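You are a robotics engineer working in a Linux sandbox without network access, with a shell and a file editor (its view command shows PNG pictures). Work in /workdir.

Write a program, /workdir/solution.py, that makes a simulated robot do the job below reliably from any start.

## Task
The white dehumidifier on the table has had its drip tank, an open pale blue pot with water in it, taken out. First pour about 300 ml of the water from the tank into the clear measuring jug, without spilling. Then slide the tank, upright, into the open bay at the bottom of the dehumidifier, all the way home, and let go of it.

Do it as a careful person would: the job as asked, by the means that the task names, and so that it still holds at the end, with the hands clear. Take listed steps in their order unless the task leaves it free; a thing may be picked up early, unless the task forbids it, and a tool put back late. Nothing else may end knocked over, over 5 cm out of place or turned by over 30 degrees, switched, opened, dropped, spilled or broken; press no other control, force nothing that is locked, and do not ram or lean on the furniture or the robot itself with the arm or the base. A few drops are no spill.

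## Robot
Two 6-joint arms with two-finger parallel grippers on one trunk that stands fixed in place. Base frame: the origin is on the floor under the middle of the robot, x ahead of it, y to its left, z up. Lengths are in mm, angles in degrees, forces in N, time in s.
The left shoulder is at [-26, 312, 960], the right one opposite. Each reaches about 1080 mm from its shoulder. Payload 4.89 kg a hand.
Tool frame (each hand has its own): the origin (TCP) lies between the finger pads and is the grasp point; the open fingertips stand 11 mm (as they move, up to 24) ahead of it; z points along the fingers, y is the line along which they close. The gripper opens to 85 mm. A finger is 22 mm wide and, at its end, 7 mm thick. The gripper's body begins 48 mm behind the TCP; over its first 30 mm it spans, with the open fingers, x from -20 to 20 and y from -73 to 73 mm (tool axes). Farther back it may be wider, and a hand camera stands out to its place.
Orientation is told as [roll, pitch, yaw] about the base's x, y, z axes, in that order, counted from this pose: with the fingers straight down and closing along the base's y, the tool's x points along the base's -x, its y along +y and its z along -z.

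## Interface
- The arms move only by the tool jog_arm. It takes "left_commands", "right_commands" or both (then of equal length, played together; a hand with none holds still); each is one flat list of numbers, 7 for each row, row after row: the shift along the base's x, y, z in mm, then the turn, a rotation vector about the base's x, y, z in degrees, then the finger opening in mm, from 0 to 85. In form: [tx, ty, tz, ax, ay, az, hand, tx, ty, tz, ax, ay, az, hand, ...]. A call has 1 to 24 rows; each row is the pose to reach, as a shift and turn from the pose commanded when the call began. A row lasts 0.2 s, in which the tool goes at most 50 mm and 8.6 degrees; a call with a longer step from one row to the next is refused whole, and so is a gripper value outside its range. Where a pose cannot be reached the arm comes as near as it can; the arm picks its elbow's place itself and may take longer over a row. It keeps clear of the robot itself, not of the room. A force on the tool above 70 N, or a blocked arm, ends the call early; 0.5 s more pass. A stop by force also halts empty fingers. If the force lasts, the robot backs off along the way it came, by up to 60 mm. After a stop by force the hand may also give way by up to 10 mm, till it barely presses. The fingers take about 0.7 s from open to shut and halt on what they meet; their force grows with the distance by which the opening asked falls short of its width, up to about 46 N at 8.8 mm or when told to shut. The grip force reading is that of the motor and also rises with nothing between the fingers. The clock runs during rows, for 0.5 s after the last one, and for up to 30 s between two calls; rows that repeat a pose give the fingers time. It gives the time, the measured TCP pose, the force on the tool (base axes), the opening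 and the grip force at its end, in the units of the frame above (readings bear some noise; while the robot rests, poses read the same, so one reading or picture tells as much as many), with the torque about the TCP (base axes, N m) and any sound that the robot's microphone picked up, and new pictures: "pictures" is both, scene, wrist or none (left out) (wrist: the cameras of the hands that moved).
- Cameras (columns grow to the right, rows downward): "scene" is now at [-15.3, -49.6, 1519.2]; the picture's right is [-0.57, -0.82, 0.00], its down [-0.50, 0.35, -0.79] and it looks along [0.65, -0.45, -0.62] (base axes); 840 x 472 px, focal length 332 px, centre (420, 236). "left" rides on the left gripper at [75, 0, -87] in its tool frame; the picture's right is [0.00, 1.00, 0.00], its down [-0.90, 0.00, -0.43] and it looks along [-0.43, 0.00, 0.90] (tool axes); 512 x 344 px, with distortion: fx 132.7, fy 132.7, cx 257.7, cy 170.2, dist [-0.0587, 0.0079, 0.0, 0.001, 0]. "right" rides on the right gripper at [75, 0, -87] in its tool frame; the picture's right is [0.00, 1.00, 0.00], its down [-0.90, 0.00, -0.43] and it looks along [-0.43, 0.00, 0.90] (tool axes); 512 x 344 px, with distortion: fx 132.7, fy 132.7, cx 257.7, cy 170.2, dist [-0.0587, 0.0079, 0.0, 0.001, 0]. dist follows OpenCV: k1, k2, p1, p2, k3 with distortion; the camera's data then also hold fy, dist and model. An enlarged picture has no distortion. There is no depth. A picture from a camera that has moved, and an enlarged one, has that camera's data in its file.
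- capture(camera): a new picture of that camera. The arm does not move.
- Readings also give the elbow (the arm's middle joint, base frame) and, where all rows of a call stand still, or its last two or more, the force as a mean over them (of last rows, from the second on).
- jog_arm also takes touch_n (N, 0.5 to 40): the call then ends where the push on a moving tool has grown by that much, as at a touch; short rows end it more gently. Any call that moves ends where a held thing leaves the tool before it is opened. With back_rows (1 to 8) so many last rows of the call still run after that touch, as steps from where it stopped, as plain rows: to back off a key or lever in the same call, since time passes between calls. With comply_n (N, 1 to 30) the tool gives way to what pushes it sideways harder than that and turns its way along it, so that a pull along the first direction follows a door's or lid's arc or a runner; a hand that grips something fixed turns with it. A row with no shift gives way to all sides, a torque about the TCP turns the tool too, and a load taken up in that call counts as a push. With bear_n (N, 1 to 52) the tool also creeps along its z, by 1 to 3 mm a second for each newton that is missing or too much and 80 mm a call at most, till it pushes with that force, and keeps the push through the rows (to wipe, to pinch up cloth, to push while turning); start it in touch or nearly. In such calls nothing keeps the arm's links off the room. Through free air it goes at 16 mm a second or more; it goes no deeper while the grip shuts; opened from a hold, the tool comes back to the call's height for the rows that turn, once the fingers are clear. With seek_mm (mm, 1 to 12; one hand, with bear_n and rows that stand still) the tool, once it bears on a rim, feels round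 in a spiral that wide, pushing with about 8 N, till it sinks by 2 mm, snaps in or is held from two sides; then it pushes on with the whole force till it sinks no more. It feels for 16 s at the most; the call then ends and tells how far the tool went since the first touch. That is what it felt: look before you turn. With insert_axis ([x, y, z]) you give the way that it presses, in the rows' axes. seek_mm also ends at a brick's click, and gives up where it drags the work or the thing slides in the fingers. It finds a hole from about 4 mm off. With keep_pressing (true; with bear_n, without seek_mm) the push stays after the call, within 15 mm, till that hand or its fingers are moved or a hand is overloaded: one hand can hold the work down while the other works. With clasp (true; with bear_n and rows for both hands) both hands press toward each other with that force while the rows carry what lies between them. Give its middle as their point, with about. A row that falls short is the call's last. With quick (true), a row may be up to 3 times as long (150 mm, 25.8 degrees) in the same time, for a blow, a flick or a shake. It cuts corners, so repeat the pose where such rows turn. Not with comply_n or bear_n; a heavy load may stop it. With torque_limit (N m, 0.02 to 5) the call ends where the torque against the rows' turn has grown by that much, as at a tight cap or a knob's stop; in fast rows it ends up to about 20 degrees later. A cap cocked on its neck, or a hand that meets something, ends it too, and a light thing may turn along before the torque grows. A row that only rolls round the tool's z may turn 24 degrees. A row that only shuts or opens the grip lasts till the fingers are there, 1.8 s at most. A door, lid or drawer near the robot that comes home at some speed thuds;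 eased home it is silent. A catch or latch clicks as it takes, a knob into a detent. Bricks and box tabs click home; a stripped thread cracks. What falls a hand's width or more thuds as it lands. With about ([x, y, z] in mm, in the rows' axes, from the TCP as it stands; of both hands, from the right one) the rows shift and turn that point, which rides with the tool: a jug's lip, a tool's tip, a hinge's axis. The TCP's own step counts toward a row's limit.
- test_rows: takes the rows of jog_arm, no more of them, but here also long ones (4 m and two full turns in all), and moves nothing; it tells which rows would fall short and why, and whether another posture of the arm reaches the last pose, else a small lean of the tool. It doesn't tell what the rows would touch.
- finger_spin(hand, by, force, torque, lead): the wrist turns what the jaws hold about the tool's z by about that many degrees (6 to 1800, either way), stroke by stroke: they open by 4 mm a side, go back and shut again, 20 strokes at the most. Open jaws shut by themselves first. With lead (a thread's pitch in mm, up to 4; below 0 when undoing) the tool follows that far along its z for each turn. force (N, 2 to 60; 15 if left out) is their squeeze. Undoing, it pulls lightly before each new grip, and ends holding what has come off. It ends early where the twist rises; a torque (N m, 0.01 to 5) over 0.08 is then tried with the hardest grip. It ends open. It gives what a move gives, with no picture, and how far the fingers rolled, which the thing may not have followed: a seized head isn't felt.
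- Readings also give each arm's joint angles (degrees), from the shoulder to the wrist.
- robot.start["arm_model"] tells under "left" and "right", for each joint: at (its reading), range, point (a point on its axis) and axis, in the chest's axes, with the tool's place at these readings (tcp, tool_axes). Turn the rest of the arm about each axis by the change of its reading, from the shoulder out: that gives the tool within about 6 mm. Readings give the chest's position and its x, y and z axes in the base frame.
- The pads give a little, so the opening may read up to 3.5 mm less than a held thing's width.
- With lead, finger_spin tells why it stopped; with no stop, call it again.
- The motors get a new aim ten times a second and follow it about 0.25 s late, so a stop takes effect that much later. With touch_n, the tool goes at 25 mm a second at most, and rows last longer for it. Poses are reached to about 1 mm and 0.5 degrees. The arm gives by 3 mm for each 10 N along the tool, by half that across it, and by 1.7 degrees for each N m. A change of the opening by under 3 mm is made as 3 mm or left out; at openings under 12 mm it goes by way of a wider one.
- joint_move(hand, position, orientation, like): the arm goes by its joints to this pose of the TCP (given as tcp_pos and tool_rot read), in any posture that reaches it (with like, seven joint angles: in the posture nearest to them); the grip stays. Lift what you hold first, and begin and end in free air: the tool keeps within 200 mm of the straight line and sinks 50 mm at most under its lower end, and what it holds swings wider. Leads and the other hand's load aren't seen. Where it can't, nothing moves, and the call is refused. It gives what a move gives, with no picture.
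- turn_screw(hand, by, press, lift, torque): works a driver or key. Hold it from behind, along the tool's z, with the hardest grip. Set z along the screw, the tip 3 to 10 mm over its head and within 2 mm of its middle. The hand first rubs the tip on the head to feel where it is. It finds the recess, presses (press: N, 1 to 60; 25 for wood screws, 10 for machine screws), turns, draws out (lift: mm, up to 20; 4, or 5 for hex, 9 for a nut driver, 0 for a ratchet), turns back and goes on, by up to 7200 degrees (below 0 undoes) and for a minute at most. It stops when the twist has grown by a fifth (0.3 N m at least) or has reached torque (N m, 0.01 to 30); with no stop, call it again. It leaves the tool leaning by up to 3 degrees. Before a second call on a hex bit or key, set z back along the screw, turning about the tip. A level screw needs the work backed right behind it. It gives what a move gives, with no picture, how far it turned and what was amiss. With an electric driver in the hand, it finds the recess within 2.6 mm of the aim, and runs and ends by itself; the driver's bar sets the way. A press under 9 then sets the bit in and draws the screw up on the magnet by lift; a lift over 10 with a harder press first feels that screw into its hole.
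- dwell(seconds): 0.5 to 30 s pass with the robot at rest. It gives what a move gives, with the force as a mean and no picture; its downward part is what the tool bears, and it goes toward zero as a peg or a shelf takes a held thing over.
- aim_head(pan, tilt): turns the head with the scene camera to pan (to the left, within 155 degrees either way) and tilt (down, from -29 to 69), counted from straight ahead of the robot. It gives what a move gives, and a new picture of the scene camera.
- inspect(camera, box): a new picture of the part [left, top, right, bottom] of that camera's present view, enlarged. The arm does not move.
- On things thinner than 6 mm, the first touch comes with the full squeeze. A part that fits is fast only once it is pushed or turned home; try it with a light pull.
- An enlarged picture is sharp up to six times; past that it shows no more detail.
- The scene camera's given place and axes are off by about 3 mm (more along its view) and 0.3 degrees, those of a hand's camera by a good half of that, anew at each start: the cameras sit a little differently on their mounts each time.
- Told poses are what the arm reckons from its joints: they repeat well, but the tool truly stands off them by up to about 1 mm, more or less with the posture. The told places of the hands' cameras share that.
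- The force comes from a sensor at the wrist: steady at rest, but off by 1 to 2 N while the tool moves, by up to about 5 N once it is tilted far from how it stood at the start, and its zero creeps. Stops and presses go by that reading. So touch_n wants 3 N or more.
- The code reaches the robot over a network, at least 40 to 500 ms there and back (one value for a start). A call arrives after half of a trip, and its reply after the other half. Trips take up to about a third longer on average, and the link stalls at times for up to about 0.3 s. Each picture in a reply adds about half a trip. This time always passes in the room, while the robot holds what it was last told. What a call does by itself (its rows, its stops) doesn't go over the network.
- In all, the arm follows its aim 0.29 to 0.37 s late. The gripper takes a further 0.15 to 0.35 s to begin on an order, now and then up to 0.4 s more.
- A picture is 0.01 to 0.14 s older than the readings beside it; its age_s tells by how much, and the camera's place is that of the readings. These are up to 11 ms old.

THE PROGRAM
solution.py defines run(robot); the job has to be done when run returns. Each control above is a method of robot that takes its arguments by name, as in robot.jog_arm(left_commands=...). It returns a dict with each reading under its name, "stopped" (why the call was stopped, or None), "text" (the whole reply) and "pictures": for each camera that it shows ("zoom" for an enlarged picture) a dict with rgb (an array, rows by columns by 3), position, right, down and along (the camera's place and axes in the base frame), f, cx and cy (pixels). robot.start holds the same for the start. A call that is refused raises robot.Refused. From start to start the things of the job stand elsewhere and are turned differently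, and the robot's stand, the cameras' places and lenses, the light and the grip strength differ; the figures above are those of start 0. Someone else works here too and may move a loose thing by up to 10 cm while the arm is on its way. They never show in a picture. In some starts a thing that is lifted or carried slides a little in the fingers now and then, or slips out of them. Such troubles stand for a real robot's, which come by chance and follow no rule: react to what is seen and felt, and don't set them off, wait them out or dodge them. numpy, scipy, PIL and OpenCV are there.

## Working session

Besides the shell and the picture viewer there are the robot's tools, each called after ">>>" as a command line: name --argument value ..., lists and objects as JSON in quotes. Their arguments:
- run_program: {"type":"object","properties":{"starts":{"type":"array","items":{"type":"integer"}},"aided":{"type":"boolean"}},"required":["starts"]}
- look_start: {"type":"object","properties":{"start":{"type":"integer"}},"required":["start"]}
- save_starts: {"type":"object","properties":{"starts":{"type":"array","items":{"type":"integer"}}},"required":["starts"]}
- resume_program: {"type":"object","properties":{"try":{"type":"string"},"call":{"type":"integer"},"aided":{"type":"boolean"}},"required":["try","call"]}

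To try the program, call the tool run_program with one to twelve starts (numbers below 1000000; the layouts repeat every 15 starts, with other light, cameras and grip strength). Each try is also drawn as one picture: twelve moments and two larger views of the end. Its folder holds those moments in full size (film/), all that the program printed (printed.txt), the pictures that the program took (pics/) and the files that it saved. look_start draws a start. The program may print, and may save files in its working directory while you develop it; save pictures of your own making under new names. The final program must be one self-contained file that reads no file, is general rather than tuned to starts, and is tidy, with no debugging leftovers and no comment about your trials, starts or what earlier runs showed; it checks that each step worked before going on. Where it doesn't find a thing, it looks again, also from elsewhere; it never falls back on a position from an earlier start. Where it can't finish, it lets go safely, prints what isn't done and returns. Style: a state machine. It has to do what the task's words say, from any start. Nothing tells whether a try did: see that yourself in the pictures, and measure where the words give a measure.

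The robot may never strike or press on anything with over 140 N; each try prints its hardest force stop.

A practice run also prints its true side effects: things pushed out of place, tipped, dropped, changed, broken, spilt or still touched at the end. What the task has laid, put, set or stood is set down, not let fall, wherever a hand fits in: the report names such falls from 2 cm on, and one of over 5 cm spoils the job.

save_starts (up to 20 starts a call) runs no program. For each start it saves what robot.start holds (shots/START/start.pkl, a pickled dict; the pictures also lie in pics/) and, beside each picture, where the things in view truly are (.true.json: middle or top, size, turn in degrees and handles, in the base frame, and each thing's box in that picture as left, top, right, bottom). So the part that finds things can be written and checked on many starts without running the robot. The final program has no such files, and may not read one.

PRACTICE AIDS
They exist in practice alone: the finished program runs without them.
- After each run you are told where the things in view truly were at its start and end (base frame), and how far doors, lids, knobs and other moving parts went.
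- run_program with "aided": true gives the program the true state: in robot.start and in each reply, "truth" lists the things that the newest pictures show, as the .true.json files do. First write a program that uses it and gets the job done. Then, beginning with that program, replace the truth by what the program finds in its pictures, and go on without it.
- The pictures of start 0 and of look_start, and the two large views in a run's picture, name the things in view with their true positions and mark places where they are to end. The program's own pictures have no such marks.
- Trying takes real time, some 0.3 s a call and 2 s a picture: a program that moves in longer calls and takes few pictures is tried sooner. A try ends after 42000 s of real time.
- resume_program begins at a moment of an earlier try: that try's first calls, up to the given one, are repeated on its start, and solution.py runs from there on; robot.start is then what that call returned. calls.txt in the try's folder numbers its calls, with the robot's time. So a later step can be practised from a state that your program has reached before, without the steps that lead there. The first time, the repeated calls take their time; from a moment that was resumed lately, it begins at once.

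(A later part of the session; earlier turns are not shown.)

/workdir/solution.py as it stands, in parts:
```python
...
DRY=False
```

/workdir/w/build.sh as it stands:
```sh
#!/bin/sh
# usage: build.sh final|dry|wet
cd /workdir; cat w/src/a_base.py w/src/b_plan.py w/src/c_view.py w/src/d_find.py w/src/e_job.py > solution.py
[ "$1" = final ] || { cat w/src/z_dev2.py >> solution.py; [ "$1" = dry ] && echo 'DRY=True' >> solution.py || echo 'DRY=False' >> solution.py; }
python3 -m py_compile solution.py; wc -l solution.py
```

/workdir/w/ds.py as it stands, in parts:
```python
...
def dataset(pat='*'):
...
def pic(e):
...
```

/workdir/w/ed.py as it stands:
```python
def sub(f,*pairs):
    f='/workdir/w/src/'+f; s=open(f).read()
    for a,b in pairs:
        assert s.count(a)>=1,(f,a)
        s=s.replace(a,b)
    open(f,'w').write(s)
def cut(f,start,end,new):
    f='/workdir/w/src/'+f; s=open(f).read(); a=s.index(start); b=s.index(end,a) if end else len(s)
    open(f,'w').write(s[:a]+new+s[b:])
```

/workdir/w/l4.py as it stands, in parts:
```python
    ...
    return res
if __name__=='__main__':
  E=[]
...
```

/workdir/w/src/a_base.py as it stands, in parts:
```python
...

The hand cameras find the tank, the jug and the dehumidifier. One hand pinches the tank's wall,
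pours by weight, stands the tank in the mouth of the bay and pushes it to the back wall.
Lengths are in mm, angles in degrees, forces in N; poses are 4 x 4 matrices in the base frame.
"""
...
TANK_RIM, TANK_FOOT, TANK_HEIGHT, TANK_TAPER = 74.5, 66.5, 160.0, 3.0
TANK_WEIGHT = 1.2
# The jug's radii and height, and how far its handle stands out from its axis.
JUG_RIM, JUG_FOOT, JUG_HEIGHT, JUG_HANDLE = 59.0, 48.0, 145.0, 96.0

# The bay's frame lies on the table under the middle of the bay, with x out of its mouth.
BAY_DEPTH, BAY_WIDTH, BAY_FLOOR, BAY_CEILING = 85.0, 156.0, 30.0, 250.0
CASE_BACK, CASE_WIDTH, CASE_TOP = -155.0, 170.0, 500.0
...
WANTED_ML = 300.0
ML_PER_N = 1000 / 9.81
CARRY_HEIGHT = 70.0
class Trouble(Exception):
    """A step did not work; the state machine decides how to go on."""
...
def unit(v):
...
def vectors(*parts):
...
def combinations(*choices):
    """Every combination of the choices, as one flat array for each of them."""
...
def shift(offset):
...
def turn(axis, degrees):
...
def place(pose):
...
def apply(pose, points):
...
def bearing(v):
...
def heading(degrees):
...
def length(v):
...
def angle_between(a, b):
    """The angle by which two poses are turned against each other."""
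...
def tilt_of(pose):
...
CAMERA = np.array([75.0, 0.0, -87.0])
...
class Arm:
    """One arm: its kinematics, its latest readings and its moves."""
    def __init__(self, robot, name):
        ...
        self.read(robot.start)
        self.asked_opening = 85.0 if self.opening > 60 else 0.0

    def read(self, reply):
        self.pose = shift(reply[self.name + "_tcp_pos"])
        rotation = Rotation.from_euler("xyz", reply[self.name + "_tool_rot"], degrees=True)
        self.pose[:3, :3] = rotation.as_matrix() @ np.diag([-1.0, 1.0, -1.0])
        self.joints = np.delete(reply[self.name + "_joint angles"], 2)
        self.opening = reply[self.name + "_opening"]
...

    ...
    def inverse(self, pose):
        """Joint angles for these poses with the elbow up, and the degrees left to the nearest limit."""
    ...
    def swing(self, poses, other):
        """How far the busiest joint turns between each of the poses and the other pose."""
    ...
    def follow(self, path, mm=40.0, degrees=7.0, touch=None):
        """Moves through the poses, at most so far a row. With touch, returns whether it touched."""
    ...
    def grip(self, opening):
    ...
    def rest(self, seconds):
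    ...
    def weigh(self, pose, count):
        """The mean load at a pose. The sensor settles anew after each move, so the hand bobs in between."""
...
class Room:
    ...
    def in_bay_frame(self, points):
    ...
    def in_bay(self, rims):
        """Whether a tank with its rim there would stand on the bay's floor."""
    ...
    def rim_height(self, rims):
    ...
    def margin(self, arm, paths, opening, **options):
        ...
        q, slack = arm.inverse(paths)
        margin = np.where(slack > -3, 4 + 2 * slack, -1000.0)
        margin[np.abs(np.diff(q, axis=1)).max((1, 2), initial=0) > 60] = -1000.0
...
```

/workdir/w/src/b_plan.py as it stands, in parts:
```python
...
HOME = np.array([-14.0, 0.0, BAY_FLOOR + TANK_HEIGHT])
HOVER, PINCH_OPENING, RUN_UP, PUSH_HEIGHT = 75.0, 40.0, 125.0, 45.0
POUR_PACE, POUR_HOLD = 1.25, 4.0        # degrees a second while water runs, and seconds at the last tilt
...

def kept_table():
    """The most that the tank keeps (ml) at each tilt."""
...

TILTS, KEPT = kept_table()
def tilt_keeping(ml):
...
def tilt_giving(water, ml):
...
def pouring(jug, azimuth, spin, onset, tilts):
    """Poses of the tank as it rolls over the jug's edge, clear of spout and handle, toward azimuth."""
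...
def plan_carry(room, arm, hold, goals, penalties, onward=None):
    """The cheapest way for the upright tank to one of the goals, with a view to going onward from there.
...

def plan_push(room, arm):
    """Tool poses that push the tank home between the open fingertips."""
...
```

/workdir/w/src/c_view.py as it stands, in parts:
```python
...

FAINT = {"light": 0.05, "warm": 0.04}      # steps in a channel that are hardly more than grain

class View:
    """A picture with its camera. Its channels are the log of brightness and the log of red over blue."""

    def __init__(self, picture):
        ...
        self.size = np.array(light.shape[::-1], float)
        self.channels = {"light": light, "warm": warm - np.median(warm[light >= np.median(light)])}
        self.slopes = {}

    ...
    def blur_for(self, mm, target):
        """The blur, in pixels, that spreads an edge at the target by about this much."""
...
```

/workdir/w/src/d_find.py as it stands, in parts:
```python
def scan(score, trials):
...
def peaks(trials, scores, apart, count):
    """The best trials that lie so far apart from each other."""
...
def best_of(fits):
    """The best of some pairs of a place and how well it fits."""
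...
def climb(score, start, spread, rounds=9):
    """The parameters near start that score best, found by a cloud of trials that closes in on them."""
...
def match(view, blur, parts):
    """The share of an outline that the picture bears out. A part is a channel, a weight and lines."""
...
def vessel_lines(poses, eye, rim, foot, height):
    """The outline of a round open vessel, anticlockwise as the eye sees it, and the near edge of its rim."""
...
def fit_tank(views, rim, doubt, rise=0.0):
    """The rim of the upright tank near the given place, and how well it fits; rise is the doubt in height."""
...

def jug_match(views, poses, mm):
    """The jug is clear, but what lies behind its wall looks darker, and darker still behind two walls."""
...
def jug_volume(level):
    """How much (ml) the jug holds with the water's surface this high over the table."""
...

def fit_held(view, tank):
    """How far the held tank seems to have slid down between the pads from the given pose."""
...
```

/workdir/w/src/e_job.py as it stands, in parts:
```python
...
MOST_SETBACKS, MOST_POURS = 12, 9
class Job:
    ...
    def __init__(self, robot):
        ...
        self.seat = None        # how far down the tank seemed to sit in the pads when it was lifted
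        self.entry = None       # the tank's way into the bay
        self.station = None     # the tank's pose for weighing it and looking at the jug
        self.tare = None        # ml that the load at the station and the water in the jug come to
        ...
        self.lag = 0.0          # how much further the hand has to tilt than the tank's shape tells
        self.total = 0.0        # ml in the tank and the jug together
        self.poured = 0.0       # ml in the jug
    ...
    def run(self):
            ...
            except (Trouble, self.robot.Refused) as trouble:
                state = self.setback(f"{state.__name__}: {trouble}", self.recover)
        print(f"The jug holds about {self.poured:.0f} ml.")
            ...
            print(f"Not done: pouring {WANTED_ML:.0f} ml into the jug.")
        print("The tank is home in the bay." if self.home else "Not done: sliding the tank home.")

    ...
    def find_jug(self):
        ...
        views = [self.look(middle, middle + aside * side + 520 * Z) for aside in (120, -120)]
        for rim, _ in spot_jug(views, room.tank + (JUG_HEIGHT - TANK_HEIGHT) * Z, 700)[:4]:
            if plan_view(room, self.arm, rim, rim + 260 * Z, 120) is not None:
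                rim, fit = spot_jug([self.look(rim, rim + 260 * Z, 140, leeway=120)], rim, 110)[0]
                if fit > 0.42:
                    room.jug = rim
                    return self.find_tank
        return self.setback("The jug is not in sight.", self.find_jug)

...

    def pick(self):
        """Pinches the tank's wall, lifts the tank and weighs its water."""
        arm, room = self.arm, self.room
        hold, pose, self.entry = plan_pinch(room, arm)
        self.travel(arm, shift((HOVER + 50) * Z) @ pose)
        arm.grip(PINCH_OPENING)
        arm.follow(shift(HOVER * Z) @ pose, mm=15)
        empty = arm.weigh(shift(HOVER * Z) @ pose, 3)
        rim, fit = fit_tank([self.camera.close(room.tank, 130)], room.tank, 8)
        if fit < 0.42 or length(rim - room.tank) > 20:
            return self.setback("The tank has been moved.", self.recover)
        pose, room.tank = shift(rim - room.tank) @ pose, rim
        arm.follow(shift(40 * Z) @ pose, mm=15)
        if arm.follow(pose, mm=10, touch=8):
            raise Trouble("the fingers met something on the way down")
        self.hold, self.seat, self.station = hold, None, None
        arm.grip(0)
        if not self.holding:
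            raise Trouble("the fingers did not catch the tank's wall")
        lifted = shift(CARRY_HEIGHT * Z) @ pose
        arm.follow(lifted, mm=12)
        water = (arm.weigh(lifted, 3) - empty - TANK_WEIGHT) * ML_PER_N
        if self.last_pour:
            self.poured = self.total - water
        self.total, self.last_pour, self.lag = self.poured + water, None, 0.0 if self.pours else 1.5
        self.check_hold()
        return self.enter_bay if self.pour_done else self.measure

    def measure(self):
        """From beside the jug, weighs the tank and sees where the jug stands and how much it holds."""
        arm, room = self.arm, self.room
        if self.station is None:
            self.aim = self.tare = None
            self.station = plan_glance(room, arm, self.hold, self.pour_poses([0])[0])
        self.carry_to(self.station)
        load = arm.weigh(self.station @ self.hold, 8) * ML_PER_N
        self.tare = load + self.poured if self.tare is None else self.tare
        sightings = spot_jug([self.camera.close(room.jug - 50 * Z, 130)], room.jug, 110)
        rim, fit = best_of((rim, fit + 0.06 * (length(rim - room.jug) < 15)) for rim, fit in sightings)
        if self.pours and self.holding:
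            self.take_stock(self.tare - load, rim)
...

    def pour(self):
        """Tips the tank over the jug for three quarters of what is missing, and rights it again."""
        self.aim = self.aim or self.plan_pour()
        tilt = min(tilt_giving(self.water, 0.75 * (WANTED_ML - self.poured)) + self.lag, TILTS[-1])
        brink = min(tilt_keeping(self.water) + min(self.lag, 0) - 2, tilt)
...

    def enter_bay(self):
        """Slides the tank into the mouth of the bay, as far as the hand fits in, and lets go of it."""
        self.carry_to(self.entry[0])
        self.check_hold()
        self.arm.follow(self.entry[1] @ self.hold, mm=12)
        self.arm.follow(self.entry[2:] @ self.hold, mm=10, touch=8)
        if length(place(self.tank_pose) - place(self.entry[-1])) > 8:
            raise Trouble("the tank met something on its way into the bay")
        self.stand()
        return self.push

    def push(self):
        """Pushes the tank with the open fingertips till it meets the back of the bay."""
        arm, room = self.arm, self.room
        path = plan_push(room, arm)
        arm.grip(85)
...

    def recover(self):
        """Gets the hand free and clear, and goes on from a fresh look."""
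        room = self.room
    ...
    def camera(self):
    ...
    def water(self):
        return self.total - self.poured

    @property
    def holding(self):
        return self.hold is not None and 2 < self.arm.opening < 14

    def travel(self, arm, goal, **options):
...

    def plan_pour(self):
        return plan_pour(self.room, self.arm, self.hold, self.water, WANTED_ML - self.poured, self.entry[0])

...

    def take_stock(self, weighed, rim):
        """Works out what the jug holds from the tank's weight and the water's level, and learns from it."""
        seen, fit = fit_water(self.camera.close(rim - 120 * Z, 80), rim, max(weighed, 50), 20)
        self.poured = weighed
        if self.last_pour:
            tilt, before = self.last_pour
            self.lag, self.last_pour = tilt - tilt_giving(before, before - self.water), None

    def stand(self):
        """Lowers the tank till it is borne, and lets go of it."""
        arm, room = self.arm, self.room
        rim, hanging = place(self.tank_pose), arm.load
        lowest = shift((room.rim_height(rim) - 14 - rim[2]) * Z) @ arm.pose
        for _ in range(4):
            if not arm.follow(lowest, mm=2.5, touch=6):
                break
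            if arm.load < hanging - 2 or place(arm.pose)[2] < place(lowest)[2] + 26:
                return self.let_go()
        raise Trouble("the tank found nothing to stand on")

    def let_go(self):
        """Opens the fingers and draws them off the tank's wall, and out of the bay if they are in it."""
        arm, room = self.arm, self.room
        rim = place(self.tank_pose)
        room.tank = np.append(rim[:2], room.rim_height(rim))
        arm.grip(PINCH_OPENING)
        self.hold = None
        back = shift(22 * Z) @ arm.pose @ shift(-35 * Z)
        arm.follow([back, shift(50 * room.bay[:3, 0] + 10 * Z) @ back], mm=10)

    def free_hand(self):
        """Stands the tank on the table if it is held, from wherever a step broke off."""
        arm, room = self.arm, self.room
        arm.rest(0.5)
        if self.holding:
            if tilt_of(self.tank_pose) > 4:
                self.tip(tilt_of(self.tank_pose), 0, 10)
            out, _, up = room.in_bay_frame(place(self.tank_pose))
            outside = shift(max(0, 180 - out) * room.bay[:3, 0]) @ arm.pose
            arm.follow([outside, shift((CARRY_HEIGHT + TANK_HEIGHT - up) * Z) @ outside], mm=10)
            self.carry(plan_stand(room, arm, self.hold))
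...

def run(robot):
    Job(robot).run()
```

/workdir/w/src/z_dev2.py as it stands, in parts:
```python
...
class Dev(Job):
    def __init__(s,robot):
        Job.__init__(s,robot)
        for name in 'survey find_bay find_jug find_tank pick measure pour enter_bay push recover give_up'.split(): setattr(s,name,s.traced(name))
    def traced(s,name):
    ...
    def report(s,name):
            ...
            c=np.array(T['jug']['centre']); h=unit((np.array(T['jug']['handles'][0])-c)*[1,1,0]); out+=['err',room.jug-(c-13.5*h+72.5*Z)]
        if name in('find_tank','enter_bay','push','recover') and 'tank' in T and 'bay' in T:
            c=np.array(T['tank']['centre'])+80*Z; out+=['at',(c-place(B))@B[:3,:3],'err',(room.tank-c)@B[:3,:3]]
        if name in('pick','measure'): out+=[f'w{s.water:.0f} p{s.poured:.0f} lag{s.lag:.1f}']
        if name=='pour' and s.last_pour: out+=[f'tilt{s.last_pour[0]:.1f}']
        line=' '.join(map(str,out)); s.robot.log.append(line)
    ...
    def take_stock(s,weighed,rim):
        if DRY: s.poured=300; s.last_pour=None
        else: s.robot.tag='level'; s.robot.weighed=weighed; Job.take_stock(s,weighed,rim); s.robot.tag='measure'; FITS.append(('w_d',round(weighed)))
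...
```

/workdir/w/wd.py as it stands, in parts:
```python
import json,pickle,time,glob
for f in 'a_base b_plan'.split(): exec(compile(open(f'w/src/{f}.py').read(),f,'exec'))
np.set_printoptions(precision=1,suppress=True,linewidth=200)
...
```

```bash
cd /workdir; cp -r w/src keep/src_020; cat > w/t.py <<'E'
exec(open('w/ed.py').read())
sub('c_view.py',
('''FAINT = {"light": 0.05, "warm": 0.04}      # steps in a channel that are hardly more than grain''','''FAINT = {"light": 0.05, "dull": 0.05, "warm": 0.04}     # steps in a channel that are hardly more than grain'''),
('''    """A picture with its camera. Its channels are the log of brightness and the log of red over blue."""''',
 '''    """A picture with its camera. Its channels are logs: of brightness, of that without glints, of red over blue."""'''),
('''        self.channels = {"light": light, "warm": warm - np.median(warm[light >= np.median(light)])}
''','''        dull = cv2.morphologyEx(light, cv2.MORPH_OPEN, cv2.getStructuringElement(cv2.MORPH_ELLIPSE, (7, 7)))
        self.channels = {"light": light, "dull": dull, "warm": warm - np.median(warm[light >= np.median(light)])}
'''))
cut('d_find.py','def jug_match(','def fit_held(','''def jug_volume(depth):
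    """How much (ml) the jug holds with the water this deep."""
    return np.pi * depth * (JUG_BORE + JUG_FLARE * depth / 2) ** 2 / 1000


def water_depth(ml):
    depths = np.arange(JUG_HEIGHT)
    return np.interp(ml, jug_volume(depths), depths)


def water_match(view, floors, depth, mm):
    """Water is dark and blue. Its edges are the far and near ones of its surface, and the near one of its foot."""
    def arc(start, end, height):
        around = heading(bearing(view.eye - floors)[:, None] + np.arange(start, end + 1, 5))
        height = np.reshape(height, (-1, 1, 1))
        return floors[:, None] + around * (JUG_BORE + JUG_FLARE * height) + height * Z

    far, near, foot = arc(75, 285, depth), arc(-60, 60, depth), arc(-70, 70, 0)
    parts = [("dull", 1, far), ("warm", 0.5, far), ("dull", -1.5, near), ("warm", 1, foot), ("dull", 1, foot)]
    return match(view, view.blur_for(mm, np.median(floors, 0)), parts)


def jug_match(views, rims, mm, ml):
    """The jug is clear, but what lies behind its wall looks darker, and darker still behind two walls."""
    scores = []
    for view in views:
        outline, near = vessel_lines(shift(rims), view.eye, JUG_RIM, JUG_FOOT, JUG_HEIGHT)
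        blur = view.blur_for(mm, np.median(rims, 0))
        scores.append(match(view, blur, [("light", 1, outline), ("light", -0.5, near)]))
        if ml > 60:
            scores.append(water_match(view, rims - JUG_DEPTH * Z, water_depth(ml), max(mm, 2.5)))
    return np.mean(scores, 0)


def spot_jug(views, around, reach, ml):
    """The likeliest places of the jug's rim within reach of a place at that height, likeliest first."""
    steps = np.arange(-reach, reach + 1, 5.0)
    rims = around + vectors(*combinations(steps, steps), 0)
    scores = scan(lambda part: jug_match(views, part, 3, ml), rims)
    return sorted((fit_jug(views, rim, ml) for rim in peaks(rims, scores, 30, 5)), key=lambda found: -found[1])


def fit_jug(views, rim, ml):
    """The jug's rim near the given place, and how well it fits."""
    rim = climb(lambda trials: jug_match(views, trials, 1, ml), rim, [3, 3, 0], rounds=6)
    return rim, jug_match(views, rim[None], 1.5, ml)[0]


def fit_water(view, rim, ml):
    """How much the jug seems to hold, near the amount expected, and how well that fits."""
    floor = rim - JUG_DEPTH * Z

    def score(trials, mm):
        return water_match(view, trials[:, :3], trials[:, 3], mm) - ((trials[:, 2] - floor[2]) / 30) ** 2

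    fits = []
    for depth in water_depth(ml + np.arange(-80, 81, 40)):
        state, spread = np.append(floor, depth), np.array([4.0, 4, 2, 2])
        for mm in (1.5, 0.5):
            state = climb(lambda trials: score(trials, mm), state, spread)
            spread = spread / 3
        fits.append((jug_volume(state[3]), score(state[None], 1)[0]))
    return best_of(fits)


''')
sub('a_base.py',('''JUG_RIM, JUG_FOOT, JUG_HEIGHT, JUG_HANDLE = 59.0, 48.0, 145.0, 96.0
''','''JUG_RIM, JUG_FOOT, JUG_HEIGHT, JUG_HANDLE = 59.0, 48.0, 145.0, 96.0
# Its inside: the radius of its floor, how the radius grows with the height, and the floor's depth under the rim.
JUG_BORE, JUG_FLARE, JUG_DEPTH = 47.6, 0.076, 142.0
'''))
E
python3 w/t.py; cat > w/t.py <<'E'
exec(open('w/v1.py').read())
D=dataset('020*')
for k,d in D.items():
    for i,e in enumerate(d):
        if e['tag']=='level':
            m=d[i-1]; assert m['tag']=='measure'
            v=View(pic(m)); T=place(truths(m)['jug']); t0=time.time()
            a=spot_jug([v],m['room'][1],110,0); b=spot_jug([v],m['room'][1],110,e['weighed']); t1=time.time()-t0
            f=lambda s:' '.join('%.2f(%2.0f)'%(q,length((r-T)[:2])) for r,q in s[:2])
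            w,q=fit_water(View(pic(e)),b[0][0],e['weighed'])
            print(k,'%3.0f'%e['weighed'],f(a),'|',f(b),'| %3.0f %.2f'%(w,q),round(t1,1))
E
python3 w/t.py
```

```text
020_121 121 0.40( 2) 0.18(30) | 0.43( 2) 0.14(37) | 138 0.59 0.3
020_121 258 0.38( 2) 0.20(33) | 0.45( 2) 0.13(30) | 275 0.62 0.3
020_121 273 0.38( 2) 0.20(33) | 0.47( 1) 0.17(33) | 278 0.63 0.4
020_122 174 0.26( 4) 0.19(48) | 0.41( 4) 0.15(39) | 201 0.60 0.3
020_122 284 0.24( 4) 0.18(49) | 0.39( 8) 0.15(22) | 286 0.53 0.3
020_122 298 0.23( 4) 0.19(49) | 0.37( 8) 0.15(17) | 296 0.53 0.3
020_123 194 0.40( 3) 0.21(58) | 0.41( 2) 0.17(28) | 198 0.49 0.3
020_123 306 0.37( 2) 0.21(53) | 0.38( 2) 0.17(44) | 291 0.47 0.3
020_124  99 0.33( 4) 0.23(38) | 0.25( 4) 0.15(38) | 142 0.60 0.3
020_124 250 0.30( 3) 0.22(33) | 0.25( 4) 0.16(33) | 296 0.60 0.3
020_124 279 0.29( 4) 0.23(35) | 0.23( 4) 0.16(35) | 333 0.59 0.4
020_124 261 0.28( 3) 0.22(32) | 0.25( 4) 0.17(33) | 343 0.59 0.4
020_124 293 0.28( 3) 0.21(32) | 0.24( 4) 0.15(38) | 370 0.59 0.4
020_125 180 0.33( 1) 0.23(30) | 0.44( 4) 0.14(35) | 182 0.62 0.3
020_125 285 0.29( 1) 0.23(30) | 0.40( 5) 0.20(31) | 284 0.59 0.3
020_125 285 0.30( 1) 0.24(30) | 0.39( 4) 0.21(31) | 292 0.57 0.4
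020_125 285 0.29( 1) 0.24(30) | 0.38( 3) 0.21(30) | 303 0.56 0.4
020_125 326 0.29( 1) 0.24(29) | 0.41( 3) 0.18(29) | 338 0.57 0.4
020_126 181 0.39( 7) 0.19(38) | 0.51( 5) 0.18(10) | 189 0.60 0.3
020_126 253 0.37( 4) 0.17(47) | 0.49( 6) 0.16(32) | 262 0.56 0.4
020_126 260 0.38( 7) 0.17(36) | 0.48( 7) 0.16(33) | 265 0.57 0.3
020_126 266 0.38( 5) 0.18(33) | 0.47( 6) 0.17(35) | 276 0.57 0.4
020_126 291 0.38( 7) 0.20(33) | 0.48( 5) 0.16(35) | 302 0.52 0.3
020_127 159 0.25(16) 0.23( 7) | 0.36( 1) 0.18(22) | 153 0.55 0.3
020_127 262 0.20(12) 0.16(14) | 0.34( 3) 0.16(33) | 250 0.51 0.3
020_127 281 0.18(29) 0.17(33) | 0.34( 2) 0.16(31) | 266 0.51 0.3
020_127 296 0.18(37) 0.18( 4) | 0.34( 3) 0.17(31) | 293 0.52 0.3
020_127 296 0.28( 2) 0.18(40) | 0.43( 2) 0.14(51) | 296 0.58 0.4
020_128  54 0.37( 4) 0.23(39) | 0.37( 4) 0.23(39) |  85 0.53 0.2
020_128 227 0.35( 4) 0.23(50) | 0.39( 5) 0.18(28) | 256 0.49 0.4
020_128 320 0.32( 4) 0.26(51) | 0.34( 7) 0.19(51) | 314 0.49 0.4
020_129 176 0.43( 5) 0.43( 5) | 0.48( 4) 0.16(58) | 171 0.57 0.4
020_129 302 0.41( 5) 0.39( 4) | 0.35( 5) 0.16(62) | 272 0.55 0.4
020_131 199 0.47( 4) 0.18(78) | 0.53( 4) 0.14(35) | 201 0.62 0.4
020_131 266 0.49( 5) 0.20(29) | 0.49( 4) 0.13(121) | 278 0.59 0.4
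020_131 284 0.44( 4) 0.19(53) | 0.44( 4) 0.14(79) | 306 0.57 0.4
020_131 299 0.47( 4) 0.19(52) | 0.47( 4) 0.14(35) | 314 0.56 0.4
020_133  75 0.40( 6) 0.21(50) | 0.51( 5) 0.15(129) |  66 0.62 0.4
020_133 246 0.38( 4) 0.22(50) | 0.47( 6) 0.14(51) | 232 0.56 0.4
020_133 282 0.38( 2) 0.21(51) | 0.46( 5) 0.18(21) | 277 0.55 0.4
020_133 299 0.40( 2) 0.21(50) | 0.45( 6) 0.13(62) | 287 0.56 0.4
```

```bash
cd /workdir; diff -rq w/src keep/src_020; grep -n "JUG_BORE" w/src/*.py | head
```

```text
Files w/src/a_base.py and keep/src_020/a_base.py differ
Files w/src/c_view.py and keep/src_020/c_view.py differ
Files w/src/d_find.py and keep/src_020/d_find.py differ
w/src/a_base.py:26:JUG_BORE, JUG_FLARE, JUG_DEPTH = 47.6, 0.076, 142.0
w/src/d_find.py:158:    return np.pi * depth * (JUG_BORE + JUG_FLARE * depth / 2) ** 2 / 1000
w/src/d_find.py:171:        return floors[:, None] + around * (JUG_BORE + JUG_FLARE * height) + height * Z
```

```bash
cd /workdir; cat > w/t.py <<'E'
exec(open('w/ed.py').read())
sub('a_base.py',
('''The hand cameras find the tank, the jug and the dehumidifier. One hand pinches the tank's wall,
pours by weight, stands the tank in the mouth of the bay and pushes it to the back wall.
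''','''The hand cameras find the tank, the jug and the dehumidifier. One hand pinches the tank's wall and
pours in a few goes, reading the jug's level in between. It then takes the tank anew with a leaning
pinch, which fits under the bay's ceiling, stands it in the bay's mouth and pushes it to the back wall.
'''),
('np.where(slack > -3, 4 + 2 * slack, -1000.0)','np.where(slack > -7, 4 + 2 * slack, -1000.0)'))
cut('b_plan.py','HOVER, PINCH_OPENING','def kept_table','''HOVER, PINCH_DEPTH, PINCH_OPENING, RUN_UP, PUSH_HEIGHT = 75.0, 32.0, 40.0, 125.0, 45.0
POUR_PACE, POUR_HOLD = 1.25, 4.0        # degrees a second while water runs, and seconds at the last tilt

# A straight pinch holds best, but a leaning one reaches farther and fits under the bay's ceiling.
POURING_LEANS, ENTRY_LEANS = (0, 6, 12, 20, 28), (28, 22)


def pinch(lean, sense):
    """The tool's pose in the tank's frame: astride the wall, leaning along it, with the camera on top."""
    wall = shift((TANK_RIM - 1) * X) @ turn(Y, TANK_TAPER) @ shift((lean / 4 - PINCH_DEPTH) * Z)
    return wall @ turn(X, sense * lean) @ turn(Z, -sense * 90) @ turn(Y, 180)


def release(hold):
    """The open hand's poses in the tank's frame as it leans out of the bay and draws off the wall."""
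    splayed = shift([[TANK_RIM, 0, 0]] * 4 + [[TANK_RIM + 40, 0, 5]]) @ turn(Y, [0, 15, 15, 15, 15])
    return splayed @ shift(-TANK_RIM * X) @ hold @ shift(np.outer([0, 0, -32, -66, -66], Z))


''')
cut('b_plan.py','def plan_pour(','def plan_push(','''def pour_options(room, arm, hold, water, missing):
    """Ways to pour, each with its direction, the tank's spin and its onset; their first poses; their penalties."""
    azimuth, aside = combinations(np.arange(0, 360, 7.5), [0, 15, -15, 30, -30])
    aims = vectors(azimuth, aside - 180, tilt_keeping(water))
    tilts = np.linspace(0, min(TILTS[-1], tilt_keeping(water - missing) + 8), 10)
    paths = pouring(room.jug, aims[:, :1], aims[:, 1:2], tilt_keeping(water), tilts)
    margin = room.margin(arm, paths @ hold, 0, hold=hold, ignore=("jug",)).min(1)
    return aims, paths[:, 0], np.where(margin > 10, 3 * np.maximum(0, 24 - margin) + 2 * np.abs(aside), np.inf)


def plan_pour(room, arm, hold, water, missing):
    aims, starts, penalties = pour_options(room, arm, hold, water, missing)
    usable = np.isfinite(penalties)
    return tuple(aims[usable][plan_carry(room, arm, hold, starts[usable], penalties[usable])[0]])


def plan_glance(room, arm, hold, onward):
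    """A pose of the tank with the pinch toward the jug, so that the carrying hand's camera sees all of the jug."""
    azimuth, aside, away = combinations(np.arange(0, 360, 7.5), [0, 10, 20], [300, 270])
    centres = room.jug - away[:, None] * heading(azimuth) + (CARRY_HEIGHT + TANK_HEIGHT - JUG_HEIGHT) * Z
    poses = shift(centres) @ turn(Z, azimuth - np.sign(hold[1, 0]) * aside)
    usable = room.margin(arm, (poses @ hold)[:, None], 0, hold=hold)[:, 0] > 15
    penalties = (300 - away) / 5 + np.abs(aside - 5) / 2
    return plan_carry(room, arm, hold, poses[usable], penalties[usable], onward)[1][-1]


def plan_entry(room, arm, hold):
    """The tank's poses from before the bay to as deep in it as the hand can take it and let go, and their cost."""
    depth, aside, spin = combinations(np.arange(48, 70, 3.0), np.arange(-60, 61, 15.0), np.arange(-60, 61, 3.0))
    run_up = shift([[RUN_UP, 0, CARRY_HEIGHT - BAY_FLOOR], [RUN_UP, 0, 18], [55, 0, 18], [25, 0, 7], [0, 0, 7]])
    ends = (shift(vectors(depth, aside, HOME[2])) @ turn(Z, spin))[:, None]
    paths = room.bay @ run_up @ ends
    going = room.margin(arm, paths[:, 1:] @ hold, 0, hold=hold, low=True)
    leaving = room.margin(arm, room.bay @ ends @ release(hold), PINCH_OPENING, low=True, ignore=("tank",))
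    costs = depth + 0.15 * np.abs(aside) - 1.3 * np.minimum(leaving.min(1), 10)
    costs[np.minimum(going.min(1), leaving.min(1)) < 5] = np.inf
    return paths[np.argmin(costs)], costs.min()


def plan_pinch(room, arm, leans, cost_of):
    """The best hold with the first of the leans that serves, and the tool's pose for taking the tank so."""
    for lean in leans:
        options = []
        for hold in (pinch(lean, 1), pinch(lean, -1)):
            poses = shift(room.tank) @ turn(Z, np.arange(0, 360, 5.0)) @ hold
            paths = shift(np.outer([HOVER + 8, 0], Z)) @ poses[:, None]
            margin = room.margin(arm, paths, PINCH_OPENING, ignore=("tank",)).min(1)
            costs = np.where(margin > 15, 0.03 * arm.swing(poses, arm.pose) - np.minimum(margin, 35), np.inf)
            options.append((costs.min() + 3 * cost_of(hold), hold, poses[np.argmin(costs)]))
        cost, hold, pose = min(options, key=lambda option: option[0])
        if np.isfinite(cost):
            return hold, pose
    raise Trouble("found no way to take the tank")


def plan_stand(room, arm, hold):
    """The way for the held tank to a free place on the table: about where it stood, or else before the bay."""
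    nearer = room.tank + 30 * unit((arm.pan - room.tank) * [1, 1, 0])
    mouth = apply(room.bay, np.array([[BAY_DEPTH + RUN_UP, 0, TANK_HEIGHT]]))[0]
    index, spin = combinations([0, 1, 2], np.arange(0, 360, 5.0))
    poses = shift(np.array([room.tank, nearer, mouth])[index]) @ turn(Z, spin)
    paths = shift(np.outer([CARRY_HEIGHT, 0], Z)) @ poses[:, None]
    usable = room.margin(arm, paths @ hold, 0, hold=hold, low=True)[:, 0] > 15
    usable &= room.margin(arm, paths @ hold, PINCH_OPENING, low=True, ignore=("tank",)).min(1) > 15
    return plan_carry(room, arm, hold, paths[usable, 0], 100 * index[usable])[1]


''')
sub('e_job.py',
('''        self.entry = None       # the tank's way into the bay
''',''),
('self.recover','self.put_down'),
('(JUG_HEIGHT - TANK_HEIGHT) * Z, 700)','(JUG_HEIGHT - TANK_HEIGHT) * Z, 700, self.poured)'),
('''                rim, fit = spot_jug([self.look(rim, rim + 260 * Z, 140, leeway=120)], rim, 110)[0]
                if fit > 0.42:
                    room.jug = rim
                    return self.find_tank
''','''                view = self.look(rim, rim + 260 * Z, 140, leeway=120)
                rim, fit = spot_jug([view], rim, 110, self.poured)[0]
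                if fit > (0.33 if self.pours else 0.42):
                    room.jug = rim
                    return self.find_tank
'''))
cut('e_job.py','    def pick(self):','    def pour(self):','''    def pick(self):
        """Pinches the tank's wall, for pouring or for the bay, lifts the tank and weighs its water."""
        arm, room = self.arm, self.room
        if self.pour_done:
            hold, pose = plan_pinch(room, arm, ENTRY_LEANS, lambda hold: plan_entry(room, arm, hold)[1])
        else:
            hold, pose = plan_pinch(room, arm, POURING_LEANS, lambda hold: pour_options(
                room, arm, hold, self.water, self.missing)[2].min())
        self.travel(arm, shift(HOVER * Z) @ pose)
        arm.grip(PINCH_OPENING)
        empty = arm.weigh(shift(HOVER * Z) @ pose, 3)
        rim, fit = fit_tank([self.camera.close(room.tank, 130)], room.tank, 8)
        if fit < 0.42 or length(rim - room.tank) > 20:
            return self.setback("The tank has been moved.", self.find_tank)
        pose, room.tank = shift(rim - room.tank) @ pose, rim
        arm.follow(shift(HOVER * Z) @ pose)
        self.hold, self.seat, self.station = hold, None, None
        if arm.follow(pose, mm=10, touch=8):
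            raise Trouble("the fingers met something on the way down")
        arm.grip(0)
        if not self.holding:
            raise Trouble("the fingers did not catch the tank's wall")
        lifted = shift(CARRY_HEIGHT * Z) @ pose
        arm.follow(lifted, mm=12)
        self.check_hold()
        if self.pour_done:
            return self.enter_bay
        water = (arm.weigh(lifted, 3) - empty - TANK_WEIGHT) * ML_PER_N
        self.check_hold()
        if self.last_pour:
            self.poured = self.total - water
        self.total, self.last_pour, self.lag = self.poured + water, None, 0.0
        return self.measure

    def measure(self):
        """From beside the jug, weighs the tank and sees where the jug stands and how much it holds."""
        arm, room = self.arm, self.room
        if self.station is None:
            self.aim = self.tare = None
            self.station = plan_glance(room, arm, self.hold, self.pour_poses([0])[0])
        self.carry_to(self.station)
        load = arm.weigh(self.station @ self.hold, 4) * ML_PER_N
        weighed = self.tare - load if self.tare is not None and self.holding else self.poured
        sightings = spot_jug([self.camera.close(room.jug - 50 * Z, 130)], room.jug, 110, weighed)
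        rim, fit = best_of((rim, fit + 0.06 * (length(rim - room.jug) < 15)) for rim, fit in sightings)
        if self.pours:
            self.take_stock(weighed, rim)
        self.tare = load + self.poured
        if self.missing < max(10, 3 * self.pours):
            self.pour_done = True
            return self.put_down
        self.check_hold()
        if self.pours == MOST_POURS:
            return self.give_up
        if length(rim - room.jug) > 15 or fit < 0.24:
            room.jug, self.station = rim, None
            return self.setback("The jug has been moved.", self.measure if fit > 0.3 else self.put_down)
        return self.pour

''')
sub('e_job.py',('0.75 * (WANTED_ML - self.poured)','0.75 * self.missing'),
('''        self.total = 0.0        # ml in the tank and the jug together''','''        self.total = 400.0      # ml in the tank and the jug together; a low guess until the tank is weighed'''),
('''        return self.total - self.poured
''','''        return self.total - self.poured

    @property
    def missing(self):
        return WANTED_ML - self.poured
'''),('2 < self.arm.opening < 14','1.2 < self.arm.opening < 14'),
('self.water, WANTED_ML - self.poured, self.entry[0])','self.water, self.missing)'),
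('''        """Gets the hand free and clear, and goes on from a fresh look."""''','''        """Gets the hand free, after the pour or a setback, and goes on from a fresh look."""'''),
('def recover(','def put_down('))
cut('e_job.py','    def enter_bay(self):','    def push(self):','''    def enter_bay(self):
        """Slides the tank into the mouth of the bay, as far as the hand fits in, and lets go of it."""
        arm, room = self.arm, self.room
        entry, _ = plan_entry(room, arm, self.hold)
        self.carry_to(entry[0])
        self.check_hold()
        arm.follow(entry[1] @ self.hold, mm=12)
        if arm.follow(entry[2:] @ self.hold, mm=10, touch=8):
            if length((place(self.tank_pose) - place(entry[-1]))[:2]) > 6:
                raise Trouble("the tank met something on its way into the bay")
            arm.follow(shift(3 * room.bay[:3, 0]) @ arm.pose)
        self.stand()
        return self.push

''')
cut('e_job.py','    def take_stock(','def run(robot)','''    def take_stock(self, weighed, rim):
        """Reads the jug's level, or goes by the weight where that can't be seen, and learns from the last pour."""
        seen, fit = fit_water(self.camera.close(rim - 120 * Z, 80), rim, weighed)
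        self.poured = seen if fit > 0.38 and min(seen, weighed) > 60 else weighed
        if self.last_pour:
            tilt, before = self.last_pour
            self.lag, self.last_pour = tilt - tilt_giving(before, before - self.water), None

    def stand(self):
        """Lowers the tank till it is borne, and lets go of it."""
        arm, room = self.arm, self.room
        rim, hanging = place(self.tank_pose), arm.load
        lowest = shift((room.rim_height(rim) - 30 - rim[2]) * Z) @ arm.pose
        for _ in range(4):
            arm.follow(lowest, mm=2.5, touch=6)
            if arm.load < hanging - 2 or place(arm.pose)[2] < place(lowest)[2] + 36:
                break
        self.let_go()

    def let_go(self):
        """Opens the fingers and draws them off the tank's wall, and out of the bay if they are in it."""
        arm, room, tank = self.arm, self.room, self.tank_pose
        room.tank = np.append(place(tank)[:2], room.rim_height(place(tank)))
        rise = max(0, room.tank[2] + HOVER - PINCH_DEPTH - place(arm.pose)[2])
        way = tank @ release(self.hold) if room.in_bay(room.tank) else shift(rise * Z) @ arm.pose
        arm.grip(PINCH_OPENING)
        self.hold = None
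        if arm.follow(way, mm=10, degrees=3, touch=12):
            raise Trouble("the hand caught on something as it drew off the tank")

    def free_hand(self):
        """Stands the tank on the table if it is held, from wherever a step ended."""
        arm, room = self.arm, self.room
        arm.rest(0.5)
        if self.holding:
            if tilt_of(self.tank_pose) > 4:
                self.tip(tilt_of(self.tank_pose), 0, 10)
            if length((place(self.tank_pose) - room.tank)[:2]) > 10:
                out, _, up = room.in_bay_frame(place(self.tank_pose))
                outside = shift(max(0, 180 - out) * room.bay[:3, 0]) @ arm.pose
                arm.follow([outside, shift((CARRY_HEIGHT + TANK_HEIGHT - up) * Z) @ outside], mm=10)
                self.carry(plan_stand(room, arm, self.hold))
            self.stand()
        elif self.hold is not None:
            self.let_go()


''')
sub('z_dev2.py',('push recover give_up','push put_down give_up'),("'push','recover')","'push','put_down')"),
("if DRY: s.poured=300; s.last_pour=None","if DRY: s.poured=300 if s.pours>1 else 0; s.last_pour=None"),
("f'w{s.water:.0f} p{s.poured:.0f} lag{s.lag:.1f}']","f'w{s.water:.0f} p{s.poured:.0f} lag{s.lag:.1f}']\n        if name=='pick' and s.hold is not None: out+=[f'lean{np.degrees(np.arcsin(s.hold[1,2])):.0f}']"))
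E
python3 w/t.py
cat > w/fake2.py <<'E'
"""kinematic stand-in with perfect vision, to shake out planning without the simulator"""
import sys,io,contextlib
exec(open('w/wd.py').read())
for f in 'c_view d_find e_job'.split(): exec(compile(open(f'w/src/{f}.py').read(),f,'exec'))
class Fake:
    class Refused(Exception): pass
    def __init__(s,i,seed):
        R,tank,s.jug,s.B=layout(i); s.start=R.start; s.arms={n:Arm(R,n) for n in('left','right')}; s.t=0; s.held=None; rnd=s.rnd=np.random.default_rng(seed*100+i)
        s.water=rnd.uniform(390,590); s.injug=0
        if seed:
            for _ in range(99):
                a,b=[p+heading(rnd.uniform(0,360))*rnd.uniform(0,100) for p in (tank,s.jug)]
                l=(a-place(s.B))@s.B[:3,:3]; m=(b-place(s.B))@s.B[:3,:3]
                if length((a-b)[:2])>200 and l[0]>185 and m[1]>-240 and l[1]>-200: tank,s.jug=a,b; break
        s.tank=shift(tank); s.first=place(s.tank).copy(); s.slide=0; s.slips=seed and rnd.random()<.5; s.carried=0
    def reply(s):
        r={'time':round(s.t,1),'stopped':None}
        for n,a in s.arms.items():
            r[n+'_tcp_pos']=list(place(a.pose)); r[n+'_tool_rot']=list(Rotation.from_matrix(a.pose[:3,:3]@np.diag([-1.,1,-1])).as_euler('xyz',degrees=True))
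            r[n+'_joint angles']=list(np.insert(a.inverse(a.pose)[0],2,0)); r[n+'_opening']=a.opening; r[n+'_force']=[0,0,-(1.2+s.water*.00981)*(s.held is not None and not s.borne())]
        return r
    def borne(s):
        l=(place(s.tank)-place(s.B))@s.B[:3,:3]; return tilt_of(s.tank)<5 and l[2]<(189 if l[0]<85 else 159)
    def flow(s,dt):
        e=max(0,s.water-np.interp(tilt_of(s.tank)-1.5,TILTS,KEPT)); d=e-e/(1+.0034*dt*e); s.water-=d; s.injug+=d; s.t+=dt
    def jog_arm(s,pictures=None,touch_n=None,**kw):
        (k,v),=kw.items(); a=s.arms[k.split('_')[0]]; v=np.reshape(v,(-1,7)); assert len(v)<=24; p0=a.pose.copy(); stop=None
        for row in v:
            P=shift(place(p0)+row[:3]); P[:3,:3]=Rotation.from_rotvec(row[3:6],degrees=True).as_matrix()@p0[:3,:3]
            assert length(place(P)-place(a.pose))<50 and angle_between(P,a.pose)<8.6
            if a.inverse(P)[1]<-6: print('LIMIT',a.inverse(P)); break
            a.pose=P
            if row[6]==0 and s.held is None: s.held=np.linalg.inv(P)@s.tank; s.slide=0
            if row[6]>0 and s.held is not None: s.held=None; s.tank=shift([*place(s.tank)[:2],1070 if ((place(s.tank)-place(s.B))@s.B[:3,:3])[0]<85 else 1040])
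            a.opening=3 if row[6]==0 else row[6]
            if s.held is not None:
                if s.slips and s.rnd.random()<.002: d=s.rnd.uniform(3,30); s.held=s.held@shift(-d*Z); s.slide+=d
                s.tank=P@s.held; s.carried+=.2
            s.flow(.2)
            m=(place(P)-place(s.B))@s.B[:3,:3]
            if touch_n and s.held is not None and s.borne(): stop='touch'; break
            if touch_n and a.opening==85 and m[0]<52: s.tank=s.B@shift([-14,0,190]); stop='touch'; break
        s.flow(.8); r=s.reply(); r['stopped']=stop; return r
    def dwell(s,seconds): s.flow(seconds); return s.reply()
class Camera:
    def __init__(s,robot,arm): s.arm=arm
    def wide(s): s.eye=apply(s.arm.pose,CAMERA[None])[0]; return s
    def close(s,*a): return s.wide()
spot_tank=fit_tank=pick_out_tank=lambda *a:(place(F.tank).copy(),.7)
spot_case=fit_case=lambda *a:(F.B.copy(),.7)
spot_jug=lambda *a:[(F.jug.copy(),.6)]
fit_water=lambda *a:(F.injug,.6)
fit_held=lambda *a:F.slide
class J(Job):
    def pick(s):
        try: return Job.pick(s)
        finally: s.hold is not None and print(f'lean{np.degrees(np.arcsin(s.hold[1,2])):.0f}')
    def pour(s):
        t=F.t; r=Job.pour(s); s.pours==1 and print(f'aside{s.aim[1]+180:.0f}'); return r
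if __name__=='__main__':
  for seed in map(int,sys.argv[1].split(',')):
    for i in map(int,sys.argv[2:] or range(15)):
        F=Fake(i,seed); o=io.StringIO(); t0=time.time()
        with contextlib.redirect_stdout(o): J(F).run()
        print(seed,i,f't{F.t:.0f} held{F.carried:.0f} cpu{time.time()-t0:.0f} jug{F.injug:.0f}',' '.join(l[:60] for l in o.getvalue().split('\n') if 'jug holds' not in l).replace('The tank is home in the bay.','OK')[:330],flush=True)
E
python3 w/fake2.py 0
```

```text
0 0 t327 held176 cpu28 jug293 lean6 aside0 lean28 OK 
0 1 t298 held155 cpu26 jug293 lean0 aside0 lean28 OK 
0 2 t299 held156 cpu26 jug293 lean0 aside0 lean28 OK 
0 3 t309 held159 cpu24 jug293 lean0 aside0 lean28 OK 
0 4 t311 held160 cpu29 jug293 lean-0 aside0 lean28 OK 
0 5 t282 held140 cpu27 jug293 lean0 aside0 lean28 OK 
0 6 t309 held160 cpu30 jug293 lean0 aside0 lean28 OK 
0 7 t302 held157 cpu25 jug293 lean0 aside0 lean28 OK 
0 8 t302 held157 cpu29 jug293 lean0 aside0 lean28 OK 
0 9 t322 held171 cpu30 jug293 lean0 aside0 lean28 OK 
0 10 t293 held152 cpu30 jug293 lean0 aside0 lean28 OK 
0 11 t335 held183 cpu18 jug293 lean0 aside0 lean28 OK 
0 12 t340 held188 cpu26 jug293 lean-0 aside0 lean28 OK 
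0 13 t288 held141 cpu31 jug293 lean0 aside0 lean-28 OK 
0 14 t295 held153 cpu30 jug293 lean0 aside0 lean28 OK 
```

```bash
cd /workdir; sh w/build.sh dry; (OMP_NUM_THREADS=1 OPENBLAS_NUM_THREADS=1 nohup python3 w/fake2.py 1,2,3 > w/fake_out.txt 2>&1 &) ; echo started
```

```text
1304 solution.py
started
```

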